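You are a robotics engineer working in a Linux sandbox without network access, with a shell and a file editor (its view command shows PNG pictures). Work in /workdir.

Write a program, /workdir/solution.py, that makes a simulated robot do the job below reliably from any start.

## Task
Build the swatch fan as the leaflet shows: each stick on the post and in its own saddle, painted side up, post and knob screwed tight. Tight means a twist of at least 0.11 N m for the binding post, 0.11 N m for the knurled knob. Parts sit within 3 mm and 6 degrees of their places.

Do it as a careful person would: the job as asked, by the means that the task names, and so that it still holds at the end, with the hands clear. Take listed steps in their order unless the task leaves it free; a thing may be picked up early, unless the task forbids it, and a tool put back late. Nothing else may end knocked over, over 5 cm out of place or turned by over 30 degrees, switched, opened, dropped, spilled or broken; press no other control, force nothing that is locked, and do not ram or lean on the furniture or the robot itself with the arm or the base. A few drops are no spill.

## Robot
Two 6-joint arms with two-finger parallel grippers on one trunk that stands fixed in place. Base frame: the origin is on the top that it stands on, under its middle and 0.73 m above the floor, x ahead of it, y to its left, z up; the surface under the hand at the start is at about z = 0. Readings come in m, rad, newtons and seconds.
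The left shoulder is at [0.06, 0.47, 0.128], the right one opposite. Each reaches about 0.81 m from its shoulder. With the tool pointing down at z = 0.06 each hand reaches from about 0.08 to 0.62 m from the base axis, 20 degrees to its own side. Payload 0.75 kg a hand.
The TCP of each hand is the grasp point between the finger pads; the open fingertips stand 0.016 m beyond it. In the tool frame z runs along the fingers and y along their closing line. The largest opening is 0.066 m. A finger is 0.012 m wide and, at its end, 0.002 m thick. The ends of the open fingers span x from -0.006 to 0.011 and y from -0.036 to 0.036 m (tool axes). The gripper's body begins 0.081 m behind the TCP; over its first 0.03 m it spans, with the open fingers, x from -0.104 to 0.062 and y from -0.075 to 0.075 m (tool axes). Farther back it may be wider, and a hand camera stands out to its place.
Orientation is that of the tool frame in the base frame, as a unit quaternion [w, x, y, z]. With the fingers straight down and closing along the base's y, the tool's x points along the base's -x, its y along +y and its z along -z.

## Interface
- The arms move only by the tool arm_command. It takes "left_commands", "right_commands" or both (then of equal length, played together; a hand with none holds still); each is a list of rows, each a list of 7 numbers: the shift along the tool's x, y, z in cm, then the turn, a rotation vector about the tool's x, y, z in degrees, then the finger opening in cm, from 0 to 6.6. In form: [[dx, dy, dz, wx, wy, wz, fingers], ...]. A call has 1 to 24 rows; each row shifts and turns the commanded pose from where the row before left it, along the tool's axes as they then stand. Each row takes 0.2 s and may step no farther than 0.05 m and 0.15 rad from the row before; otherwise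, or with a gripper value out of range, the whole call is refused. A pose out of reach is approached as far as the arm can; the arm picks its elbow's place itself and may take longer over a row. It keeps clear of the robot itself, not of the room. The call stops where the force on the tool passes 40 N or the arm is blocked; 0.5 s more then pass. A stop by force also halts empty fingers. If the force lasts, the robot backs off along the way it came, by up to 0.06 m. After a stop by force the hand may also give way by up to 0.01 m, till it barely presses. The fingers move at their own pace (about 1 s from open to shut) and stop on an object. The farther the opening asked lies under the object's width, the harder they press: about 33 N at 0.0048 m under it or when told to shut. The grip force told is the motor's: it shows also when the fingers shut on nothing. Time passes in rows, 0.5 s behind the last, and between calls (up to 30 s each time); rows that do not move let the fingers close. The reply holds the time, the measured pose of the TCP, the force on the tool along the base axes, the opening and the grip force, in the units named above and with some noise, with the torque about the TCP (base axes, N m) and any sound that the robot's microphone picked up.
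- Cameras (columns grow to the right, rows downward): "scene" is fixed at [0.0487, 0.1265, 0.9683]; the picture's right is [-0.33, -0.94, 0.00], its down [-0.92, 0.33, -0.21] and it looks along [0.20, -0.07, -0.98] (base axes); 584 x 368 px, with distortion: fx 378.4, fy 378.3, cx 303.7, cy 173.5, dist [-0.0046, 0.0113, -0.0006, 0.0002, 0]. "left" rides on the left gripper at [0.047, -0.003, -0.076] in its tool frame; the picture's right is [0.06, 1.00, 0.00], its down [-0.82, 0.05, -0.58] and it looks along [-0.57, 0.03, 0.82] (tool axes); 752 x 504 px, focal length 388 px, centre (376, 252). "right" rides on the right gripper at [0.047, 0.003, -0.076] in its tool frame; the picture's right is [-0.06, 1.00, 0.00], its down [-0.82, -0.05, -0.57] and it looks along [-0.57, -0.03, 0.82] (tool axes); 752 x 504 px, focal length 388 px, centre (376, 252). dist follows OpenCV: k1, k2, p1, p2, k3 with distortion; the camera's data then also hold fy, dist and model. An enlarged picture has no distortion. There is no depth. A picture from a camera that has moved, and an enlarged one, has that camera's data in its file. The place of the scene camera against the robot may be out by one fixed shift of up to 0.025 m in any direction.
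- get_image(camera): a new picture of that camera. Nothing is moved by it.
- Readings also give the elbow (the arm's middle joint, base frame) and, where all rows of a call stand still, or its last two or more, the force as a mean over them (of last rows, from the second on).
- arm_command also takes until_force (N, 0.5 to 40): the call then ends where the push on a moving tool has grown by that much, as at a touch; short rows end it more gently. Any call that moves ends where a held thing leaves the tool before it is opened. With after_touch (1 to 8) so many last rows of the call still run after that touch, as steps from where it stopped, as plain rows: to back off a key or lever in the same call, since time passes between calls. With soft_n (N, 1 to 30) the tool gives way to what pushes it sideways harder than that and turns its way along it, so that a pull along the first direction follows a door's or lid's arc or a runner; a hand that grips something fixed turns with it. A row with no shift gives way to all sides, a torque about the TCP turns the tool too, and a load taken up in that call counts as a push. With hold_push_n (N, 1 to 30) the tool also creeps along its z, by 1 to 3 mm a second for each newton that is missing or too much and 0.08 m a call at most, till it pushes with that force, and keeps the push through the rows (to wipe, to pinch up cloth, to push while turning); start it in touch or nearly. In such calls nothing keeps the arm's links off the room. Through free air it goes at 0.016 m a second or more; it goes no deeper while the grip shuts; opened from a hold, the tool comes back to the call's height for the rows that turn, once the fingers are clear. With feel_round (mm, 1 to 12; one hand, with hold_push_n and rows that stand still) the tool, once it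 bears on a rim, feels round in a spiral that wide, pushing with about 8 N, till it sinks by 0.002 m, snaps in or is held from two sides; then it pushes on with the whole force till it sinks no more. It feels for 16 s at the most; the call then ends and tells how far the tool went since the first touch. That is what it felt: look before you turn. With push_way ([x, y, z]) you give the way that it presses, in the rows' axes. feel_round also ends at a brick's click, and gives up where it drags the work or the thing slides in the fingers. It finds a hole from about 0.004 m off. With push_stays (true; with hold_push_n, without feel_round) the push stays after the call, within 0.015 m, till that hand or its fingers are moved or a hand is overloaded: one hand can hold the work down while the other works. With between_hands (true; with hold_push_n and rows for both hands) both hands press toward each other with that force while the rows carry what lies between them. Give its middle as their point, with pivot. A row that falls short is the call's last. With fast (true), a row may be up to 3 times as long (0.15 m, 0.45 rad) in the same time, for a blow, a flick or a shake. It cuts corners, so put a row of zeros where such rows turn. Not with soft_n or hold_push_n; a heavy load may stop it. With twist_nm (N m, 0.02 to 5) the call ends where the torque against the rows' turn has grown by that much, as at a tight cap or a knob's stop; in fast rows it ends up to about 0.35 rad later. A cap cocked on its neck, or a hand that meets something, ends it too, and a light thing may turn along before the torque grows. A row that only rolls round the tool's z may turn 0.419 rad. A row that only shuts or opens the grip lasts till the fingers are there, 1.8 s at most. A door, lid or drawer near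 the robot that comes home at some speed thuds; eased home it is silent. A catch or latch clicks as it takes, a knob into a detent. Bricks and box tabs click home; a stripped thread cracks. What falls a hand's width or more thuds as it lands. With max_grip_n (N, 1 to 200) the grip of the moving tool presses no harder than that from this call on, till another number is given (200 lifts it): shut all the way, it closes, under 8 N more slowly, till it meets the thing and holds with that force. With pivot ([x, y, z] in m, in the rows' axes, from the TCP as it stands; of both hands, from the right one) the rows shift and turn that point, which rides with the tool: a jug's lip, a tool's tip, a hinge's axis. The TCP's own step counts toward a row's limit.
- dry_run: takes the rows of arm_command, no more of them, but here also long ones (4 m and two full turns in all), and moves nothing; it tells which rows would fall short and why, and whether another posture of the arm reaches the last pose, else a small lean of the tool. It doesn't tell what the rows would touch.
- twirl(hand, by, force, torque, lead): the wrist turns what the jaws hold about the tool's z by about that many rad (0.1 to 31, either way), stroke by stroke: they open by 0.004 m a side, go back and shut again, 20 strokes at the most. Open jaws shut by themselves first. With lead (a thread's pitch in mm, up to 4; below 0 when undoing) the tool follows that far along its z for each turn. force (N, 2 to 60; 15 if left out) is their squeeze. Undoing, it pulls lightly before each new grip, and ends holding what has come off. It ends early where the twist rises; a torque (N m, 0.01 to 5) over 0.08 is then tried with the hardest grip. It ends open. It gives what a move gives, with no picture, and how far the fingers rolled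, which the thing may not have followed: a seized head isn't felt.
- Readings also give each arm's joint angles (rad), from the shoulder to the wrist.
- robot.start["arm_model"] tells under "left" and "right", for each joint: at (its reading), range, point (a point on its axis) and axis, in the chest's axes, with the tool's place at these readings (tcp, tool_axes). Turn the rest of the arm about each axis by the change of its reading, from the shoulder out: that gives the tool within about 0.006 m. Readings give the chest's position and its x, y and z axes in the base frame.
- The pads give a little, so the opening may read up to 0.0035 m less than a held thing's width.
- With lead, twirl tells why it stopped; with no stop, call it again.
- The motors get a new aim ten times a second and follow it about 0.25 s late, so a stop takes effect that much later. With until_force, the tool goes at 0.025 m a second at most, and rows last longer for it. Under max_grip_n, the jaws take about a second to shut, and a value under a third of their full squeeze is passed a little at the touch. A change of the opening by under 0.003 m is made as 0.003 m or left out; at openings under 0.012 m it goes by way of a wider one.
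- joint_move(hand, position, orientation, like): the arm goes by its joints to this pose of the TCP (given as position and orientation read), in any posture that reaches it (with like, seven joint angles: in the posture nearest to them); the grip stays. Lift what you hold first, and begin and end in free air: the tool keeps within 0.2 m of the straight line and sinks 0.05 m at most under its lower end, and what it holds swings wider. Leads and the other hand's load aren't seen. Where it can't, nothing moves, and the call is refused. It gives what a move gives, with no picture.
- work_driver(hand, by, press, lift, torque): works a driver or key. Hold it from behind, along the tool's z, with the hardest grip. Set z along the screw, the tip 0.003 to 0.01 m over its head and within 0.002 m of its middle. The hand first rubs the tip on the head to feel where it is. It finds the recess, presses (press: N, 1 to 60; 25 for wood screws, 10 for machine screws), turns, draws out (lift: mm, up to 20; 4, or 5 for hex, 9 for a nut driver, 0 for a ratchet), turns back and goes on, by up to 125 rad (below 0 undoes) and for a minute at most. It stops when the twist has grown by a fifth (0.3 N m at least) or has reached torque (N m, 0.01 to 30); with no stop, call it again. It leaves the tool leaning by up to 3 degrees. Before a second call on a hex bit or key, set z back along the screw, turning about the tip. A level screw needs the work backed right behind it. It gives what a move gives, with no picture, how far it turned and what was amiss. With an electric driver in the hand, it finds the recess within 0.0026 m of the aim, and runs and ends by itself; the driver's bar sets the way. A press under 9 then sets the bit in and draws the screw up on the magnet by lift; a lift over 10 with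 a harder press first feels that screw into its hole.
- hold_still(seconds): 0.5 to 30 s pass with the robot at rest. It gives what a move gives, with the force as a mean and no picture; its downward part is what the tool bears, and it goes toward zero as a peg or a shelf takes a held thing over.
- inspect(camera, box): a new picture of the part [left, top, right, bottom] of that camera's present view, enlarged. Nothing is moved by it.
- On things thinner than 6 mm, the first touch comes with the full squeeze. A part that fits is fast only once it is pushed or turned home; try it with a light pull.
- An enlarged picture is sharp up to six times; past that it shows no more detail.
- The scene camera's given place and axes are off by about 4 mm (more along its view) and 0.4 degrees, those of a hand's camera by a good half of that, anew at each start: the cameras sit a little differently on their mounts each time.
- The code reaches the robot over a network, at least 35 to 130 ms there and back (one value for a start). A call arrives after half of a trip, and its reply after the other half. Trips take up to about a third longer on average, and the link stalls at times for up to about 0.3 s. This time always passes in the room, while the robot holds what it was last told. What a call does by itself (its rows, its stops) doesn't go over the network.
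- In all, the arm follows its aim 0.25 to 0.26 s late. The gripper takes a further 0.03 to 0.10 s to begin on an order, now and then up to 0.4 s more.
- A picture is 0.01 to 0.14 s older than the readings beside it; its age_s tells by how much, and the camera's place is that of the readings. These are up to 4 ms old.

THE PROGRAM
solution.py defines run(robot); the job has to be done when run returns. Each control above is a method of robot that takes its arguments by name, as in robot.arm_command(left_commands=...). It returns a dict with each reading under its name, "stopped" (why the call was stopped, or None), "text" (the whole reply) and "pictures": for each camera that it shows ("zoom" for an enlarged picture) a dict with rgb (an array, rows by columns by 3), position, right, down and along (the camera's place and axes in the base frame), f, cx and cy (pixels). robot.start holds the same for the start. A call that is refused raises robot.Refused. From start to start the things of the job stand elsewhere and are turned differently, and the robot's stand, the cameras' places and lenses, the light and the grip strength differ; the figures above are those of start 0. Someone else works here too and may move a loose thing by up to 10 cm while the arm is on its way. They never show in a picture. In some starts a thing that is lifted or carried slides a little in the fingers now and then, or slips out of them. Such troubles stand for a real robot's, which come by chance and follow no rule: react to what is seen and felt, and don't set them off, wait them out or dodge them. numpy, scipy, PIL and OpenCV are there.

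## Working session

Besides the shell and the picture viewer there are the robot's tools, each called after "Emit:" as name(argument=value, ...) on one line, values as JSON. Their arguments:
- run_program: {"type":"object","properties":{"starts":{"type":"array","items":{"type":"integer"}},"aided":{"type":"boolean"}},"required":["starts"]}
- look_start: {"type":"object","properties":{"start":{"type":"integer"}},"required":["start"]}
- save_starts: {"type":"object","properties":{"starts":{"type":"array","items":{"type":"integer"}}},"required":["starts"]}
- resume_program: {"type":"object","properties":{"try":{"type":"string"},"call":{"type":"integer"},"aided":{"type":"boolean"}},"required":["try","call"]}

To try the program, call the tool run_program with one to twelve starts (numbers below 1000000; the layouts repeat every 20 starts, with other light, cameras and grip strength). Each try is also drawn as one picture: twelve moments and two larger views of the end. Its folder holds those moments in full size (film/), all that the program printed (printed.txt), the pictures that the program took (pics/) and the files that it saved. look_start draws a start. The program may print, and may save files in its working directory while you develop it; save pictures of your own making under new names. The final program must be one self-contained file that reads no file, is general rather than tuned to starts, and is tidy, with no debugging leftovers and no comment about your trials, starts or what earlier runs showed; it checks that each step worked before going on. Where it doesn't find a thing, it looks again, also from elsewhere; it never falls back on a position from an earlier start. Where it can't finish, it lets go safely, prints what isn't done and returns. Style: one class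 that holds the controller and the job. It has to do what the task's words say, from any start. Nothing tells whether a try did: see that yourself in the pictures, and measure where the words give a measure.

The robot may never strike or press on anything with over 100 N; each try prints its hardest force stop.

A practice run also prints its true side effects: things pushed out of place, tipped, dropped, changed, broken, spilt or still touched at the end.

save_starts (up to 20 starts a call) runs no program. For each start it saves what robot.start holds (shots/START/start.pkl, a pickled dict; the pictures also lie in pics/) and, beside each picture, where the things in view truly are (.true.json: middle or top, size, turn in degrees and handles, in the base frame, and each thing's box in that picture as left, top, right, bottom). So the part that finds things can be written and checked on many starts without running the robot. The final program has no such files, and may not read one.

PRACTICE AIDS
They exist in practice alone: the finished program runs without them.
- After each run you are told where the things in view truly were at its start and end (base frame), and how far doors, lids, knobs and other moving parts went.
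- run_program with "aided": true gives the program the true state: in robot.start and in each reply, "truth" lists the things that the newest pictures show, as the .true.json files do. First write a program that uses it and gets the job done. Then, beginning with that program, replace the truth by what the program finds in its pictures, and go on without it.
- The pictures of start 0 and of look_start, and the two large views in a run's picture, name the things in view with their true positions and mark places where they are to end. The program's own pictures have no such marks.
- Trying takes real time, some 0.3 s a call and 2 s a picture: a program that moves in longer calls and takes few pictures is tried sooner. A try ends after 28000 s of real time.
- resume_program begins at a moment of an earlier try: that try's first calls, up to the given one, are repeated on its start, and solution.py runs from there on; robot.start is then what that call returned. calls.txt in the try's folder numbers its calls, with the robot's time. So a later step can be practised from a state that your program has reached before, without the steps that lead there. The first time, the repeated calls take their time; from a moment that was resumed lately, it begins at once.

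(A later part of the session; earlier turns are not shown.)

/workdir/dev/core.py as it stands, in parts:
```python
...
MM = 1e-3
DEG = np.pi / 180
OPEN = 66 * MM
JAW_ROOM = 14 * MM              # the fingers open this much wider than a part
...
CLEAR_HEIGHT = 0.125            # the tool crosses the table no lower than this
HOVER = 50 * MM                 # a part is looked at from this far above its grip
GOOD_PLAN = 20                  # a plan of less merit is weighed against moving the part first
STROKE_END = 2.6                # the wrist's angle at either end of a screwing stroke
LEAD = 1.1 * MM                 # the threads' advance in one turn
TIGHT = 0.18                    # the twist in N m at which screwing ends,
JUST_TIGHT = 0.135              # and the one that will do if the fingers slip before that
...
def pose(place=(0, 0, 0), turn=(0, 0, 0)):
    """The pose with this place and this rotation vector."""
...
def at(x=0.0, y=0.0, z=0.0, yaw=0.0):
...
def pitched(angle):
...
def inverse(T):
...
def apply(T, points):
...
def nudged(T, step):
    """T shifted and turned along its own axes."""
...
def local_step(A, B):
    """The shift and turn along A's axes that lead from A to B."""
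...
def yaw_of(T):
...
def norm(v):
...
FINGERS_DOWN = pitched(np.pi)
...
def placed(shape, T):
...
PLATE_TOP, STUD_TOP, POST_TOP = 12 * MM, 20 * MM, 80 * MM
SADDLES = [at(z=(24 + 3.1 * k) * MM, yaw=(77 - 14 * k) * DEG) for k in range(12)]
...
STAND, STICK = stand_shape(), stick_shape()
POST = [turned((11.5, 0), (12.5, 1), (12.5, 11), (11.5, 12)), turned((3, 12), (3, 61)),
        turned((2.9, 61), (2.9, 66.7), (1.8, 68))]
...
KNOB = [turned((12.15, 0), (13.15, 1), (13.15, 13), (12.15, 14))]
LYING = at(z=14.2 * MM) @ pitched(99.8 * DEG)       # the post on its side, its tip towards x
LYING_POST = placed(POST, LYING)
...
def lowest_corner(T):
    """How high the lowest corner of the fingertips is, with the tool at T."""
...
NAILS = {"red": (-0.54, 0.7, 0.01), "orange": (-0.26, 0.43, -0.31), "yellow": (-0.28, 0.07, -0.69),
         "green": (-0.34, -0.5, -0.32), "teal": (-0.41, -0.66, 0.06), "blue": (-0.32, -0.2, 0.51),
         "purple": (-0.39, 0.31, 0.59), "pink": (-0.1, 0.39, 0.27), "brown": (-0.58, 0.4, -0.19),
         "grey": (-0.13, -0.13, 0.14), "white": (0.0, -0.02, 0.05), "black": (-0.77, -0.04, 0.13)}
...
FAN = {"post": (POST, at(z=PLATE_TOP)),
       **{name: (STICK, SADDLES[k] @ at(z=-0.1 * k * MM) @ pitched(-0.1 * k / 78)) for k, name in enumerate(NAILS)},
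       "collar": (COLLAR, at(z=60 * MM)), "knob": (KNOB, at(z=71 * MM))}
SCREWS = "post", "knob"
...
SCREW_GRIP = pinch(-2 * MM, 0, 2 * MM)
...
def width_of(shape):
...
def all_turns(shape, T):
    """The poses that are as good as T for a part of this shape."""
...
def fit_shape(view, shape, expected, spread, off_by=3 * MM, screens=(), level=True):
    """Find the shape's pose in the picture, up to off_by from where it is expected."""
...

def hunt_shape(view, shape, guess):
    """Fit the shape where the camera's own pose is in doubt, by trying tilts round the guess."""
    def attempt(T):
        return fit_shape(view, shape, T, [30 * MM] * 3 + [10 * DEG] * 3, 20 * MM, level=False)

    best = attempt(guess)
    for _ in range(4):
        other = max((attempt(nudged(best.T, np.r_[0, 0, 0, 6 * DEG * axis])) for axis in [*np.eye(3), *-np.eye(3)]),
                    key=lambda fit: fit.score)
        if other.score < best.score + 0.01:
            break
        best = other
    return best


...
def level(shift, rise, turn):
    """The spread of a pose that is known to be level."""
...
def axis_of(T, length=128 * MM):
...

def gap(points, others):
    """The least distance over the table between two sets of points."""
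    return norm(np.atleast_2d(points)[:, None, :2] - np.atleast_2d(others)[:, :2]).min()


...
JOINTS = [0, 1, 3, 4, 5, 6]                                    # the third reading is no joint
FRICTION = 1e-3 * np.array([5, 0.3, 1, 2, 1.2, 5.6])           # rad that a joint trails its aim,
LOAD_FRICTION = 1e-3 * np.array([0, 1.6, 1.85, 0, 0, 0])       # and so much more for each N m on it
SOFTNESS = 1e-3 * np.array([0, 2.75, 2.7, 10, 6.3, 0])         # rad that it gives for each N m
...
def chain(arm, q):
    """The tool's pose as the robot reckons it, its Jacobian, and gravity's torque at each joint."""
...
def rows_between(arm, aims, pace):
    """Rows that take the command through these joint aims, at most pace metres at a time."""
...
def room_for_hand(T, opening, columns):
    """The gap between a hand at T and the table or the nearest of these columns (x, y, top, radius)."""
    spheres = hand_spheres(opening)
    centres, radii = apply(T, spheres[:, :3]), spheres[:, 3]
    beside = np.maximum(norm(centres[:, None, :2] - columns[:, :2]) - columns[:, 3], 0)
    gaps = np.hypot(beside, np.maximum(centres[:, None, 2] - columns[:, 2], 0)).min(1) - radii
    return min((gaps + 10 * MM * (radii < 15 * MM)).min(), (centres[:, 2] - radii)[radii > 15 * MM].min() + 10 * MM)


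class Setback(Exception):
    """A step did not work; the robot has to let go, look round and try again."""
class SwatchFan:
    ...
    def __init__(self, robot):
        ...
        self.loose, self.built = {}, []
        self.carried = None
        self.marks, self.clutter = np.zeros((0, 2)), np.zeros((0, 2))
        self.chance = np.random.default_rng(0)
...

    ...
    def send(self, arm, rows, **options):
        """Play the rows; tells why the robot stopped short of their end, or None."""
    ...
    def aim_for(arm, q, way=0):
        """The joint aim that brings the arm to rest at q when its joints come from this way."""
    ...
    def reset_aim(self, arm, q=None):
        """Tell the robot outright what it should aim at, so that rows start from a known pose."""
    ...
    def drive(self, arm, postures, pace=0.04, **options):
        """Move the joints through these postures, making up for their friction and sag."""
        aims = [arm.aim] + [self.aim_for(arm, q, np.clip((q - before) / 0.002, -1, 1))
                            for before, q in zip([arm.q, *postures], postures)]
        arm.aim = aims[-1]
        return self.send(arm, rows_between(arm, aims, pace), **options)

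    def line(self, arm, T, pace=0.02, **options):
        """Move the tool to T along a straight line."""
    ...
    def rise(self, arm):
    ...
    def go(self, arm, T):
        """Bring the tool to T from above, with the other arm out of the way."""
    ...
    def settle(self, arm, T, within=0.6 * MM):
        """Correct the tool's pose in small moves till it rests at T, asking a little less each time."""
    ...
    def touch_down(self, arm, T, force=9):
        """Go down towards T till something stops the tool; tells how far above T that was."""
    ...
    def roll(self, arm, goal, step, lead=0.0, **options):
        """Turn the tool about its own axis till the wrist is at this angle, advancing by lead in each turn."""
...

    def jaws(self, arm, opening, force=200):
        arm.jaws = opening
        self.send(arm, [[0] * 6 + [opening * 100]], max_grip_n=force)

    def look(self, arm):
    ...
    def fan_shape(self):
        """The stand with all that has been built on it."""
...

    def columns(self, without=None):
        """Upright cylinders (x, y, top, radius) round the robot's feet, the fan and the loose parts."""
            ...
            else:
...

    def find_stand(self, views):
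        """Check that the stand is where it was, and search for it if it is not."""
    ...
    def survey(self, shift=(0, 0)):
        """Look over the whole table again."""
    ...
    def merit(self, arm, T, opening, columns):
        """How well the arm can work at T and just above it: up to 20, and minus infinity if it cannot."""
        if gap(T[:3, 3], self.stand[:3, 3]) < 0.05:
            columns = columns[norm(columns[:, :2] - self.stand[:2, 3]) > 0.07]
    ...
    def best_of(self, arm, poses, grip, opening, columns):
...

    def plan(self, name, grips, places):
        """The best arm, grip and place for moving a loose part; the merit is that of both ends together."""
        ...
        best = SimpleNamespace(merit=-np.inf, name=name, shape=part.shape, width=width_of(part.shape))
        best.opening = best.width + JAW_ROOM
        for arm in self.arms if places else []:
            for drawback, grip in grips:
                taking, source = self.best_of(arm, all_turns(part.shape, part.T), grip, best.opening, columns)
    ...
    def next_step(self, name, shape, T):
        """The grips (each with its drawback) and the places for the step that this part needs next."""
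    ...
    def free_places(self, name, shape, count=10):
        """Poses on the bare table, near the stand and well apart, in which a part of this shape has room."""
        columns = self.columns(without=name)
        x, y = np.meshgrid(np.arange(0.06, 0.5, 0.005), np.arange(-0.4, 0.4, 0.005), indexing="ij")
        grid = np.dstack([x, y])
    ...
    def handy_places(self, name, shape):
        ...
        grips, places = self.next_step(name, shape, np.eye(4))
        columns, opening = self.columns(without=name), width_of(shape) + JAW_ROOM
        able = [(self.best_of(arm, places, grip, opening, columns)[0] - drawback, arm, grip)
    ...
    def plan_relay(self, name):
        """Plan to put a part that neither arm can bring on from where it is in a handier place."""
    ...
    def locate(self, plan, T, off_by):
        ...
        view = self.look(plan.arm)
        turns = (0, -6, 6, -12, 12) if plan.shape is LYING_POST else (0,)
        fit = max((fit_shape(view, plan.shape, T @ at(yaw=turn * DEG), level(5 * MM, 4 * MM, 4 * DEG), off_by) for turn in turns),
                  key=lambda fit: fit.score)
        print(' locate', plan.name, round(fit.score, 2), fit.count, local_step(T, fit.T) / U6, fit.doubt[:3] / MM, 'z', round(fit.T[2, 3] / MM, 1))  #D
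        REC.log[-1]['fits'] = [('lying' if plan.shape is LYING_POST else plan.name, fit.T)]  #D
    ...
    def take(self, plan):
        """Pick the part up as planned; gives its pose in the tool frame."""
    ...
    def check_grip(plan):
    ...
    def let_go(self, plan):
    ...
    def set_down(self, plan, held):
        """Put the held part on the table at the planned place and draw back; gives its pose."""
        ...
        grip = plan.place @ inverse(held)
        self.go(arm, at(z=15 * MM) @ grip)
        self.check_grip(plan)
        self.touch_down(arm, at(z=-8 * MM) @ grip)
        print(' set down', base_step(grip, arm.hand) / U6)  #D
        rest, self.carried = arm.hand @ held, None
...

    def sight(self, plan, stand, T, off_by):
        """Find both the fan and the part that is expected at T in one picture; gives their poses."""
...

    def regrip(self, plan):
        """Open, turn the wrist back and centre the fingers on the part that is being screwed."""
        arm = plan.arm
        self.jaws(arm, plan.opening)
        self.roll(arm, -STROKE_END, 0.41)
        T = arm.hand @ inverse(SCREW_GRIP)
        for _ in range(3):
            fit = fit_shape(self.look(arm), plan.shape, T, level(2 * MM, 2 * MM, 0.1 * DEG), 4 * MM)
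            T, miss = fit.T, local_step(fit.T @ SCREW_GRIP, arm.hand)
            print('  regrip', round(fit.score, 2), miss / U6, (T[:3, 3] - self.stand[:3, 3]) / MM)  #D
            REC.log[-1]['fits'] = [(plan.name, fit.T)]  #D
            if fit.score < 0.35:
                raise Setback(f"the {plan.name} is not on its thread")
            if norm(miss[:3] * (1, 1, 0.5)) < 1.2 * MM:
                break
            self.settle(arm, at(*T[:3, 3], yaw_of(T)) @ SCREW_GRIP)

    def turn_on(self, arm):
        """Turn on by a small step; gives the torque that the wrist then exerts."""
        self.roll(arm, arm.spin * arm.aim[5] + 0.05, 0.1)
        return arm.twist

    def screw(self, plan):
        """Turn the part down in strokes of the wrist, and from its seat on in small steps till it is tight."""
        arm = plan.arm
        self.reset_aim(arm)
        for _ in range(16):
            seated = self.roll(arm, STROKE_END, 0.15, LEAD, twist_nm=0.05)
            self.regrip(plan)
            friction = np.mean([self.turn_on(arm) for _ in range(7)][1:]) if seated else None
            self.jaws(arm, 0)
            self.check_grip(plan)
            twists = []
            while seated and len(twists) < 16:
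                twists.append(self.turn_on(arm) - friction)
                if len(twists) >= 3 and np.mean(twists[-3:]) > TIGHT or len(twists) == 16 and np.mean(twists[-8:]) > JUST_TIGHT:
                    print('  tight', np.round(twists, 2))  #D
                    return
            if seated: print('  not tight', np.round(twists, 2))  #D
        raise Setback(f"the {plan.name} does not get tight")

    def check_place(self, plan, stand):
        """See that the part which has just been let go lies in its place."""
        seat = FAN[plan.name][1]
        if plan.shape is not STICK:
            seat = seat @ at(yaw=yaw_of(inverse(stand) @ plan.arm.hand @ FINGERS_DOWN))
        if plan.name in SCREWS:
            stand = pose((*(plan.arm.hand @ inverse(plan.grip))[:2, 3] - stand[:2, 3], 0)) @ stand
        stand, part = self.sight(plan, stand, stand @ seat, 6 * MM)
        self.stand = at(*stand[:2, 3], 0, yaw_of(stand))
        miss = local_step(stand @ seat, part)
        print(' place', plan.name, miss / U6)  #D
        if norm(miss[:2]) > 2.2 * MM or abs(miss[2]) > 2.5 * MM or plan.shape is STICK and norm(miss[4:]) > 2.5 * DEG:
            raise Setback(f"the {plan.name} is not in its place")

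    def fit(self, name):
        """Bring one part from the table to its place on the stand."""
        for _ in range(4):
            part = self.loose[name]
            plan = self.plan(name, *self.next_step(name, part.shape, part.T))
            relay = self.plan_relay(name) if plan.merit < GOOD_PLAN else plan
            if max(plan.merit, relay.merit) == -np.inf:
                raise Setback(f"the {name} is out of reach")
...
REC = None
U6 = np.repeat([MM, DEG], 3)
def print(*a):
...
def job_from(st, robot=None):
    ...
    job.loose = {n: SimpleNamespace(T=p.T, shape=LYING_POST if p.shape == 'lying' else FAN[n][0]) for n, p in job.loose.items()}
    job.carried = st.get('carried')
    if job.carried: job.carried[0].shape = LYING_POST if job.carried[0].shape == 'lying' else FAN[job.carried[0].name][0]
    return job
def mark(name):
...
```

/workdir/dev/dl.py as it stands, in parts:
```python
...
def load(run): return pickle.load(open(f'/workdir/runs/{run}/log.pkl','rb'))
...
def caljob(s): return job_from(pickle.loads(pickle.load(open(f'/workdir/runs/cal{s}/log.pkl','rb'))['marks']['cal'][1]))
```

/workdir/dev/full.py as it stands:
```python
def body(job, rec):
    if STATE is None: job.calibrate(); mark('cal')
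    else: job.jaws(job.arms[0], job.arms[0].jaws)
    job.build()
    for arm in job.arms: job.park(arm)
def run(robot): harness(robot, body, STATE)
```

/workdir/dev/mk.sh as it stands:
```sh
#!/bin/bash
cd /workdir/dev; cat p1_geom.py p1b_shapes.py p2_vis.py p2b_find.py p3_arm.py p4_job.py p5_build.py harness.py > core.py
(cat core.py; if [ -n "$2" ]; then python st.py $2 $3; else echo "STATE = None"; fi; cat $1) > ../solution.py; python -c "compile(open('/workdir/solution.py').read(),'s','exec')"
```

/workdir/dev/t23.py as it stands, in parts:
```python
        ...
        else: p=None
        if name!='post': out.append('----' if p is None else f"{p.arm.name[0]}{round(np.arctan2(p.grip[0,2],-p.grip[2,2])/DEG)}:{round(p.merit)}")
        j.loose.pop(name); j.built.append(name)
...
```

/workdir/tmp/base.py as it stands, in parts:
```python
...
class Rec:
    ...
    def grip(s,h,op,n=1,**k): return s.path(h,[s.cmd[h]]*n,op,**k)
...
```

```bash
cd /workdir/dev; python - <<'E'
from dl import *
d=load('029_start0'); L=d['log']; arm=d['state']['arms'][0]; R=[]
for i,e in enumerate(L[:-1]):
    if e['name']=='joint_move':
        q=L[i+1]['state']['left']['q']; q0=e['state']['left']['q']; aim=L[i+1]['state']['left']['aim']; a=e['args']
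        aim=np.array(a['like'])[JOINTS]; tq=chain(arm,q)[2]
        R.append(np.r_[e['n'],(q-q0)*1e3,(aim+SOFTNESS*tq-q)*1e3])
R=np.array(R); R=R[((R[:,0]<32)&(R[:,0]>6))|(R[:,0]>100)&(R[:,0]<125)]
print((FRICTION+LOAD_FRICTION*abs(tq))*1e3)
for j in range(6):
    o=R[np.argsort(R[:,1+j])][::2]; builtins.print(j,' '.join(f'{a:.0f}:{b:.1f}' for a,b in zip(o[:,1+j],o[:,7+j])))
E
```

```text
[ 5.   10.82  7.49  2.    1.2   5.6 ]
0 -26:-2.6 -17:-6.4 -12:-3.4 -8:-3.7 -6:-5.3 -4:-4.2 -3:-3.5 -2:-5.2 -2:-5.3 -1:-6.3 -1:-5.9 -0:0.4 -0:1.0 -0:4.4 0:-3.4 1:7.0 3:5.3 3:4.9 4:6.4 4:5.7 13:6.0 16:3.0 20:3.4
1 -25:-9.8 -16:-11.6 -10:-10.7 -8:-17.0 -5:-11.4 -2:-11.9 -2:-10.8 -1:-11.5 -0:-10.6 -0:-12.2 -0:-8.7 0:-17.4 0:11.9 0:-2.2 0:-0.3 1:12.6 1:-13.3 1:6.6 2:-4.2 3:13.3 7:11.1 17:12.6 24:15.2
2 -44:-10.9 -30:-8.6 -27:-13.1 -8:-5.2 -4:-4.8 -3:14.3 -2:-11.2 -2:-6.4 -1:-7.8 -1:-10.0 -1:11.4 -0:-9.9 0:-9.0 0:9.2 0:10.3 2:8.3 3:9.7 5:7.9 5:10.6 6:15.9 11:4.5 27:6.6 39:7.0
3 -5:0.1 -3:-0.2 -1:1.7 -1:-2.8 -1:0.7 -0:-3.5 -0:0.3 -0:0.3 -0:0.2 -0:-0.2 -0:0.8 -0:0.4 -0:0.1 0:-3.7 0:1.0 0:-3.6 0:0.8 0:1.6 0:-0.4 0:3.3 0:1.7 2:-0.9 4:0.4
4 -27:-0.6 -18:0.3 -15:1.8 -8:-0.4 -5:4.1 -5:5.6 -4:-0.3 -4:-0.8 -2:1.7 -0:-0.6 -0:-2.0 0:-7.9 1:5.7 2:5.6 2:0.1 3:-2.3 4:-4.2 5:-1.4 7:-3.4 8:-6.9 11:2.1 14:2.8 17:-3.5
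5 -23:-4.5 -17:-9.9 -12:-7.0 -8:-4.1 -7:-3.8 -6:-3.6 -4:-2.4 -4:-4.1 -3:-1.5 -2:-6.7 -1:-7.1 -1:0.7 -0:7.7 0:2.0 2:7.0 3:4.9 4:7.4 5:7.4 6:1.6 8:6.6 12:7.8 16:4.7 18:2.8
```

```bash
cd /workdir/dev; cp p5_build.py p5_old.py; python - <<'E'
def sub(f,a,b):
    s=open(f).read(); assert s.count(a)==1,(f,s.count(a),a); open(f,'w').write(s.replace(a,b))
def between(f,a,b,new):
    s=open(f).read(); i=s.index(a); k=s.index(b,i) if b else len(s); open(f,'w').write(s[:i]+new+s[k:])
# ---- motion
sub('p4_job.py','''        aims = [arm.aim] + [self.aim_for(arm, q, np.clip((q - before) / 0.002, -1, 1))
                            for before, q in zip([arm.q, *postures], postures)]
        arm.aim = aims[-1]
        return self.send(arm, rows_between(arm, aims, pace), **options)
''','''        ways = np.clip(np.diff([arm.q, *postures], axis=0) / 0.002, -1, 1)
        aims = [self.aim_for(arm, q, way) for q, way in zip(postures, ways)]
        taut = self.aim_for(arm, arm.q, ways[0]) if pace < 0.015 and not options else arm.aim
        rows = rows_between(arm, [arm.aim, taut], 0.04) * (taut is not arm.aim) + rows_between(arm, [taut, *aims], pace)
        arm.aim = aims[-1]
        return self.send(arm, rows, **options)
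''')
sub('p4_job.py','''        """Move the joints through these postures, making up for their friction and sag."""''','''        """Move the joints through these postures, making up for their friction and sag.

        A slow move first takes up the joints' slack, so that they all set off together."""''')
sub('p4_job.py',"        arm.jaws = opening\n        self.send(arm, [[0] * 6 + [opening * 100]], max_grip_n=force)","        arm.jaws = min(opening, OPEN)\n        self.send(arm, [[0] * 6 + [arm.jaws * 100]])")
sub('p4_job.py',"def jaws(self, arm, opening, force=200):","def jaws(self, arm, opening):")
sub('p4_job.py',"        self.carried = None\n","        self.carried = self.mounted = None\n")
sub('p3_arm.py','''    return min((gaps + 10 * MM * (radii < 15 * MM)).min(), (centres[:, 2] - radii)[radii > 15 * MM].min() + 10 * MM)''',
'''    bulky = radii > 15 * MM
    return min(np.where(bulky | (gaps < 0), gaps, gaps + 10 * MM).min(), (centres[:, 2] - radii)[bulky].min() + 10 * MM)''')
sub('p2_vis.py','''def hunt_shape(view''','''def best(candidates):
    return max(candidates, key=lambda candidate: candidate.score)


def fit_held(view, shape, T):
    """Find a part that is expected in the fingers at T, though it may have slid or swung there."""
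    def attempt(guess):
        return fit_shape(view, shape, guess, [2 * MM, 0.7 * MM, 2 * MM, 2 * DEG, 4 * DEG, 3 * DEG], 4 * MM, level=False)

    fit = attempt(T)
    if fit.score < 0.5:
        other = best(attempt(T @ at(z=rise * MM, yaw=yaw * DEG) @ pitched(pitch * DEG)) for pitch in (-16, -8, 0, 8, 16)
                     for yaw in ((-5, 0, 5) if shape is STICK else (0,)) for rise in (0, 4))
        return other if other.score > fit.score + 0.08 else fit
    return fit


def hunt_shape(view''')
sub('p2_vis.py','''    best = attempt(guess)
    for _ in range(4):
        other = max((attempt(nudged(best.T, np.r_[0, 0, 0, 6 * DEG * axis])) for axis in [*np.eye(3), *-np.eye(3)]),
                    key=lambda fit: fit.score)
        if other.score < best.score + 0.01:
            break
        best = other
    return best
''','''    fit = attempt(guess)
    for _ in range(4):
        other = best(attempt(nudged(fit.T, np.r_[0, 0, 0, 6 * DEG * axis])) for axis in [*np.eye(3), *-np.eye(3)])
        if other.score < fit.score + 0.01:
            break
        fit = other
    return fit
''')
# ---- planning
f='p5_build.py'
between(f,'    def columns(self','    def find_stand','''    def columns(self, without=None, later=False):
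        """Upright cylinders (x, y, top, radius) round the robot's feet, the fan and the other loose parts.

        With later, they stand as they will when the turn of the part that is left out has come."""
        columns = [(0, 0, 1, 0.048), (*apply(self.stand, (0.02, 0, 0))[:2], PLATE_TOP, 0.05)]
        columns += [(*arm.points[0, :2], *size) for arm in self.arms for size in ((0.05, 0.115), (0.25, 0.07))]
        columns += [(*apply(self.stand @ saddle, (0.078, 0, 0.007)), 0.01) for saddle in SADDLES]
        parts = {name: (part.shape, part.T) for name, part in self.loose.items() if name != without}
        for name in list(FAN)[:list(FAN).index(without)] if later else self.built:
            parts[name] = FAN[name][0], self.stand @ FAN[name][1]
        return np.vstack([columns, *(columns_round(shape, T) for shape, T in parts.values())])

''')
sub('p2b_find.py','''def gap(points, others):''','''def columns_round(shape, T):
    """Upright cylinders (x, y, top, radius) that cover a part."""
    if shape is STICK:
        return [(x, y, z + 5 * MM, 7 * MM) for x, y, z in axis_of(T)]
    if shape is LYING_POST:
        return [(*apply(T, (x * MM, 0, z * MM)), r * MM) for x, z, r in ((6, 26, 14), (35, 12, 10), (58, 8, 10))]
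    return [(*apply(T, (0, 0, 68 * MM if shape is POST else 14 * MM)), 13 * MM)]


def gap(points, others):''')
sub(f,"if gap(T[:3, 3], self.stand[:3, 3]) < 0.05:","if gap(T[:3, 3], self.stand[:3, 3]) < 0.02:")
between(f,'    def plan(self, name','        best.opening =','''    def plan(self, name, grips, places, later=False):
        """The best arm, grip and place for moving a loose part; the merit is that of both ends together."""
        part, columns = self.loose[name], self.columns(name, later)
        best = SimpleNamespace(merit=-np.inf, name=name, shape=part.shape, width=width_of(part.shape))
''')
sub(f,"        for arm in self.arms if places else []:\n","""        own = np.array(columns_round(part.shape, part.T))[:, None]
        covered = (norm(own[..., :2] - columns[:, :2]) < own[..., 3] + columns[:, 3] + 4 * MM) & (own[..., 2] + 5 * MM < columns[:, 2])
        for arm in self.arms if places and not (covered.any() and later and self.built != list(FAN)[:list(FAN).index(name)]) else []:
""")
sub(f,"        columns = self.columns(without=name)\n        x, y =","        columns = np.vstack([self.columns(name), self.columns(name, later=True)])\n        x, y =")
sub(f,"columns, opening = self.columns(without=name), width_of(shape) + JAW_ROOM","columns, opening = self.columns(name, later=True), width_of(shape) + JAW_ROOM")
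# ---- building
between(f,'    def sight(self','    def regrip(self','''    def find_fan(self, view, guess, off_by, screens, turns=(0,)):
        """The stand's pose in the picture; where it fits badly, it may have been turned or pushed."""
        def attempt(turn, reach):
            return fit_shape(view, self.fan_shape(), guess @ at(yaw=turn * DEG), [4 * MM] * 3 + [0.4 * DEG] * 2 + [2 * DEG], reach, screens)

        fan = best(attempt(turn, off_by) for turn in turns)
        if fan.score < 0.4:
            fan = best([fan] + [attempt(turn, 15 * MM) for turn in range(-12, 13, 4)])
        print('  fan', round(fan.score, 2), fan.count, local_step(guess, fan.T) / U6)  #D
        if fan.score < 0.3:
            raise Setback("the stand is not where it was")
        return fan.T

    def thread(self, plan, held):
        """Ease the held part over the stud or the post and lower it as far as it goes; gives the stand's pose."""
        arm, stand = plan.arm, self.stand
        turn = at(yaw=yaw_of(inverse(stand) @ plan.place))
        tip, seat = STUD_TOP if plan.shape is POST else POST_TOP, FAN[plan.name][1][2, 3]

        def goal(height):
            return stand @ at(z=height) @ turn @ inverse(held)

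        def observe(off_by=3 * MM):
            """Find both the part and the fan in one picture; gives the part's offset and height."""
            nonlocal stand, held
            self.check_grip(plan)
            view = self.look(arm)
            part = fit_held(view, plan.shape, arm.hand @ held)
            slid = local_step(arm.hand @ held, part.T)  #D
            if part.score < 0.25:
                raise Setback(f"the {plan.name} has shifted in the fingers")
            stand, held = self.find_fan(view, stand, off_by, placed(plan.shape, part.T)), inverse(arm.hand) @ part.T
            REC.log[-1]['fits'] = [(plan.name, part.T), (list(self.built), stand)]  #D
            print(' sight', plan.name, round(part.score, 2), 'slid', slid / U6, 'rel', local_step(stand @ at(z=tip) @ turn, part.T) / U6)  #D
            return local_step(stand @ turn, part.T)

        self.go(arm, goal(max(tip + 12 * MM, 75 * MM)))
        miss = observe(10 * MM)
        if plan.shape is POST:
            self.line(arm, goal(tip + 12 * MM))
            miss = observe()
        pushes = 0
        for _ in range(30):
            if norm(miss[:2]) < (1.3 if pushes else 0.8) * MM and miss[2] < tip + 5 * MM and pushes < 3:
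                pushes += 1
                if plan.name in SCREWS:
                    turn = turn @ at(yaw=-0.2)
                self.line(arm, goal(min(miss[2], tip - 1 * MM) - 3.5 * MM), pace=0.002)
            else:
                if miss[2] < tip + 1 * MM:
                    self.line(arm, at(z=tip + 2 * MM - miss[2]) @ arm.hand, pace=0.01)
                pushes = 0
                self.line(arm, goal(tip + 2 * MM), pace=0.01)
                self.settle(arm, goal(tip + 2 * MM))
            miss = observe()
            if norm(miss[:2]) < 1.3 * MM and miss[2] < tip - (1.7 if plan.shape is KNOB else 3) * MM:
                if plan.name not in SCREWS or pushes > 1 and norm(miss[3:5]) < 4 * DEG:
                    break
        else:
            raise Setback(f"the {plan.name} does not go on")
        if plan.name not in SCREWS:
            for _ in range(4):
                height = seat - min(0, lowest_corner(inverse(held)))
                self.touch_down(arm, goal(height - 1 * MM), 15)
                miss = observe()
                if miss[2] < height + 2.5 * MM and abs(miss[5]) < 1 * DEG:
                    break
            else:
                raise Setback(f"the {plan.name} does not go down to its place")
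        self.carried = None
        return stand

''')
between(f,'    def regrip(self','    def turn_on','''    def regrip(self, plan):
        """Open, turn the wrist back and centre the fingers on the part that is being screwed."""
        arm = plan.arm
        self.jaws(arm, plan.opening)
        T = arm.hand @ inverse(SCREW_GRIP)
        if abs(T[2, :2]).max() > 2 * DEG:
            self.settle(arm, at(*T[:3, 3], yaw_of(T)) @ SCREW_GRIP, 1.0 * MM)
        self.roll(arm, -STROKE_END, 0.41)
        T = at(*T[:3, 3], yaw_of(arm.hand @ inverse(SCREW_GRIP)))
        for _ in range(3):
            fit = fit_shape(self.look(arm), plan.shape, T, level(2 * MM, 2 * MM, 0.1 * DEG), 5 * MM)
            T, miss = fit.T, local_step(fit.T @ SCREW_GRIP, arm.hand)
            print('  regrip', round(fit.score, 2), miss / U6, (T[:3, 3] - self.stand[:3, 3]) / MM)  #D
            REC.log[-1]['fits'] = [(plan.name, fit.T)]  #D
            if fit.score < 0.22:
                raise Setback(f"the {plan.name} is not on its thread")
            if norm(miss[:3] * (1, 1, 0.5)) < 1.2 * MM:
                break
            self.settle(arm, at(*T[:3, 3], yaw_of(T)) @ SCREW_GRIP)

''')
between(f,'    def screw(self',None,'''    def screw(self, plan):
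        """Turn the part down in strokes of the wrist, and from its seat on in small steps till it is tight."""
        arm, seated = plan.arm, False
        self.reset_aim(arm)
        for _ in range(18):
            self.regrip(plan)
            friction = np.mean([self.turn_on(arm) for _ in range(7)][1:]) if seated else None
            self.jaws(arm, 0)
            self.check_grip(plan)
            twists = []
            while seated and len(twists) < 16:
                twists.append(self.turn_on(arm) - friction)
                if len(twists) >= 3 and np.mean(twists[-3:]) > TIGHT or len(twists) == 16 and np.mean(twists[-8:]) > JUST_TIGHT:
                    print('  tight', np.round(twists, 2))  #D
                    return
            if seated: print('  not tight', np.round(twists, 2))  #D
            seated = np.mean(twists[-8:]) > 0.06 if seated else False
            seated = seated or self.roll(arm, STROKE_END, 0.15, LEAD, twist_nm=0.05)
        raise Setback(f"the {plan.name} does not get tight")

    def look_at_place(self, plan, stand):
        """Find the stand, and on it the part that should be near its place; gives the part's fit."""
        view, seat = self.look(plan.arm), FAN[plan.name][1]
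        if plan.shape is not STICK:
            seat = seat @ at(yaw=yaw_of(inverse(stand) @ plan.arm.hand @ FINGERS_DOWN))
        stand = self.find_fan(view, stand, 8 * MM, placed(plan.shape, stand @ seat), range(-16, 5, 4) if plan.name in SCREWS else (0,))
        self.stand = at(*stand[:2, 3], 0, yaw_of(stand))
        part = fit_held(view, plan.shape, stand @ seat)
        part.miss = local_step(stand @ seat, part.T)
        REC.log[-1]['fits'] = [(plan.name, part.T), (list(self.built), stand)]  #D
        print(' place', plan.name, round(part.score, 2), part.miss / U6)  #D
        return part

    def check_place(self, plan, stand):
        """See that the part which has just been let go lies in its place."""
        if plan.name in SCREWS:
            stand = pose((*(plan.arm.hand @ inverse(SCREW_GRIP))[:2, 3] - stand[:2, 3], 0)) @ stand
        part = self.look_at_place(plan, stand)
        miss = part.miss * (1, 1, 0.75, 0, *[plan.shape is STICK] * 2)
        if part.score < 0.25 or norm(miss[:2]) > 2.2 * MM or abs(miss[2]) > 2.2 * MM or norm(miss[4:]) > 2.5 * DEG:
            raise Setback(f"the {plan.name} is not in its place")

    def return_to_screw(self, plan):
        """Put the open fingers round a part that was left on its thread; gives False if it is no longer there."""
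        above = at(z=HOVER / 2) @ self.stand @ FAN[plan.name][1]
        above = self.best_of(plan.arm, all_turns(plan.shape, above), SCREW_GRIP, OPEN, self.columns(plan.name))[1]
        self.go(plan.arm, above @ SCREW_GRIP)
        part = self.look_at_place(plan, self.stand)
        if part.score < 0.25 or norm(part.miss[:2]) > 4 * MM or norm(part.miss[3:5]) > 8 * DEG:
            return False
        self.line(plan.arm, at(*part.T[:3, 3], yaw_of(part.T)) @ SCREW_GRIP, pace=0.01)
        return True

    def make_ready(self, name):
        """Move the part or stand it up till it can be brought to the stand; gives the plan for that."""
        for _ in range(4):
            part = self.loose[name]
            plan = self.plan(name, *self.next_step(name, part.shape, part.T), later=True)
            relay = self.plan_relay(name) if plan.merit < GOOD_PLAN else plan
            if relay.merit > plan.merit + 6:
                rest = self.set_down(relay, self.take(relay))
                part.T = at(*rest[:2, 3], 0, yaw_of(rest))
            elif plan.merit == -np.inf:
                return None
            elif part.shape is LYING_POST:
                rest = self.set_down(plan, self.take(plan)) @ LYING
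                part.shape, part.T = POST, at(*rest[:2, 3])
            else:
                return plan
        return None

    def clear_the_way(self):
        """Move the parts that the growing fan would cover or hem in, while they can still be reached."""
        fan = np.vstack([axis_of(self.stand @ FAN[name][1]) for name in NAILS])
        for name, part in self.loose.items():
            if name != "post" and gap(np.array(columns_round(part.shape, part.T)), fan) < 0.06:
                self.make_ready(name)

    def fit(self, name):
        """Bring one part from the table to its place on the stand."""
        if self.mounted and self.return_to_screw(self.mounted):
            plan, stand = self.mounted, self.stand
        else:
            self.mounted = None
            if name not in self.loose:
                raise Setback(f"the {name} is nowhere to be seen")
            plan = self.make_ready(name)
            if plan is None:
                raise Setback(f"the {name} is out of reach")
            stand = self.thread(plan, self.take(plan))
            mark(name + '_on')  #D
        if name in SCREWS:
            self.mounted = plan
            self.screw(plan)
        self.let_go(plan)
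        self.check_place(plan, stand)
        self.mounted = None
        self.built.append(name)
        self.loose.pop(name, None)

    def recover(self):
        """Put back whatever is still in the fingers, and get both hands clear."""
        for arm in self.arms:
            self.reset_aim(arm)
        if self.carried and self.carried[0].arm.opening > 2 * MM:
            plan, held = self.carried
            with suppress(Setback):
                self.line(plan.arm, at(z=max(0, CLEAR_HEIGHT - 0.015 - plan.arm.hand[2, 3])) @ plan.arm.hand, pace=0.005)
            try:
                self.set_down(plan, held)
            except Setback:
                with suppress(Setback):
                    self.touch_down(plan.arm, at(z=-lowest_corner(plan.arm.hand)) @ plan.arm.hand)
        self.carried = None
        for arm in self.arms:
            with suppress(Setback):
                self.jaws(arm, arm.opening + JAW_ROOM)
                self.rise(arm)
                self.jaws(arm, OPEN)

    def persist(self, step, *details):
        """Do a step; after a setback, let go, look over the table and try again. Tells whether it worked."""
        for attempt in range(6):
            try:
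                if attempt:
                    self.survey(self.chance.uniform(-0.03, 0.03, 2))
                step(*details)
                mark(details[0] if details else step.__name__)  #D
                return True
            except (Setback, self.robot.Refused) as reason:
                print(f"Setback with {details}: {reason}")
                mark(f'{details[0] if details else step.__name__}_fail{attempt}')  #D
                if attempt >= 2: raise  #D
                self.recover()
        return False

    def build(self):
        """Fit the parts in their order."""
        for name in FAN:
            REC.tag = name  #D
            if name in self.built: continue  #D
            if self.built == ["post"]:
                self.persist(self.clear_the_way)
            if not self.persist(self.fit, name):
                return
''')
sub(f,"        self.go(arm, at(z=15 * MM) @ grip)\n        self.check_grip(plan)\n","        self.go(arm, at(z=15 * MM) @ grip)\n        if arm.opening < 2 * MM:\n            raise Setback(f\"the {plan.name} has slipped out\")\n")
sub(f,'''        turns = (0, -6, 6, -12, 12) if plan.shape is LYING_POST else (0,)
        fit = max((fit_shape(view, plan.shape, T @ at(yaw=turn * DEG), level(5 * MM, 4 * MM, 4 * DEG), off_by) for turn in turns),
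                  key=lambda fit: fit.score)
''','''        turns = (0, -6, 6, -12, 12) if plan.shape is LYING_POST else (0,)
        fit = best(fit_shape(view, plan.shape, T @ at(yaw=turn * DEG), level(5 * MM, 4 * MM, 4 * DEG), off_by) for turn in turns)
''')
sub('harness.py',"    job.carried = st.get('carried')\n","    job.carried = st.get('carried'); job.mounted = st.get('mounted')\n    if job.mounted: job.mounted.shape = FAN[job.mounted.name][0]\n")
E
cat > t24.py <<'E'
from dl import *
import core
core.print=lambda *a:None
f=lambda p:f"{p.arm.name[0]}{round(np.arctan2(p.grip[0,2],-p.grip[2,2])/DEG)}:{round(p.merit)}"
for s in map(int,sys.argv[1:]):
    j=caljob(s); t=time.time(); out=[]
    j.take=lambda p:None
    def sd(p,h): out.append(f'[{p.name} {f(p)} {(j.loose[p.name].T[:2,3]*1e3).round()}>{(p.place[:2,3]*1e3).round()}]'); return p.place
    j.set_down=sd
    for name in FAN:
        if j.built==['post']: j.clear_the_way(); out.append('|')
        p=j.make_ready(name)
        if p is None: out.append(name+' FAIL')
        elif p.merit<22: out.append(name+' '+f(p))
        j.loose.pop(name); j.built.append(name)
    builtins.print(s,' '.join(out).replace('.',''),round(time.time()-t),flush=True)
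E
./mk.sh full.py; (python t24.py 0 1 2 3 4 5 6 7 8 9 > /tmp/a.txt 2>&1 &) ; python t24.py 10 11 12 13 14 15 16 17 18 19 > /tmp/b.txt 2>&1; sleep 10; cat /tmp/a.txt /tmp/b.txt | sed 's/   */ /g; s/\[ /[/g' | cut -c1-330
```

```text
0 [post l-35:38 [106 295]>[363 121]] | 5
1 [post r0:38 [171 -60]>[177 69]] [post l-28:27 [177 69]>[348 63]] [blue l0:32 [257 101]>[358 170]] [grey l0:37 [291 92]>[63 140]] | 16
2 [post r20:36 [309 -150]>[93 -144]] [post r-35:33 [93 -144]>[133 -153]] [blue l0:32 [203 108]>[323 190]] [grey r12:36 [236 95]>[350 -282]] [knob l0:39 [327 19]>[110 90]] | 20
3 [post l20:37 [476 351]>[109 83]] [post l-35:32 [109 83]>[342 198]] [collar l0:39 [376 101]>[120 135]] | 20
4 [post l-35:37 [481 294]>[278 108]] | 5
5 [post l0:38 [342 -1]>[146 113]] [post l-35:37 [146 113]>[333 -72]] [green r12:30 [229 93]>[94 -213]] | 17
6 [post l-28:35 [369 374]>[298 86]] [collar l0:39 [336 -2]>[145 140]] | 11
7 [post l20:36 [111 82]>[237 167]] [post l-35:36 [237 167]>[114 -54]] [knob r0:39 [257 -107]>[120 -135]] [collar l0:39 [343 45]>[135 130]] | 21
8 [post r-28:22 [118 5]>[378 2]] [white l0:33 [286 145]>[134 268]] [pink l0:32 [251 148]>[88 140]] | 11
9 [post l-35:35 [305 148]>[114 -39]] | 6
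10 [post l20:36 [131 -10]>[177 51]] [post l-28:26 [177 51]>[158 33]] [knob l0:39 [310 91]>[165 90]] | 17
11 [post l-35:38 [444 192]>[127 135]] | 5
12 [post l-35:38 [139 258]>[358 33]] [knob l15:37 [400 -11]>[120 -125]] | 9
13 [post l-28:35 [115 89]>[172 18]] | grey l0:17 8
14 [post l-35:23 [119 196]>[114 -9]] [collar l0:37 [371 85]>[180 -65]] | 9
15 [post l-20:31 [78 -10]>[284 203]] [post l-28:34 [284 203]>[308 111]] [knob r0:38 [341 -31]>[150 -110]] | 22
16 [post l0:39 [389 90]>[153 34]] [post r-35:26 [153 34]>[117 65]] | 11
17 [post l0:37 [314 89]>[64 127]] [post l-35:26 [64 127]>[127 98]] [white l0:31 [205 150]>[86 223]] [orange l0:32 [238 144]>[349 33]] | 17
18 [post l-28:34 [473 246]>[359 121]] [blue l0:32 [272 200]>[138 135]] [grey l0:38 [307 197]>[129 -42]] [collar l0:39 [390 66]>[405 155]] | [yellow r0:28 [443 -54]>[101 -198]] 18
19 [post l0:38 [83 280]>[151 -98]] [post r-28:27 [151 -98]>[128 -3]] [green l0:30 [215 235]>[386 107]] [pink l0:33 [248 247]>[123 -50]] [knob l0:39 [327 133]>[70 145]] | 18
```

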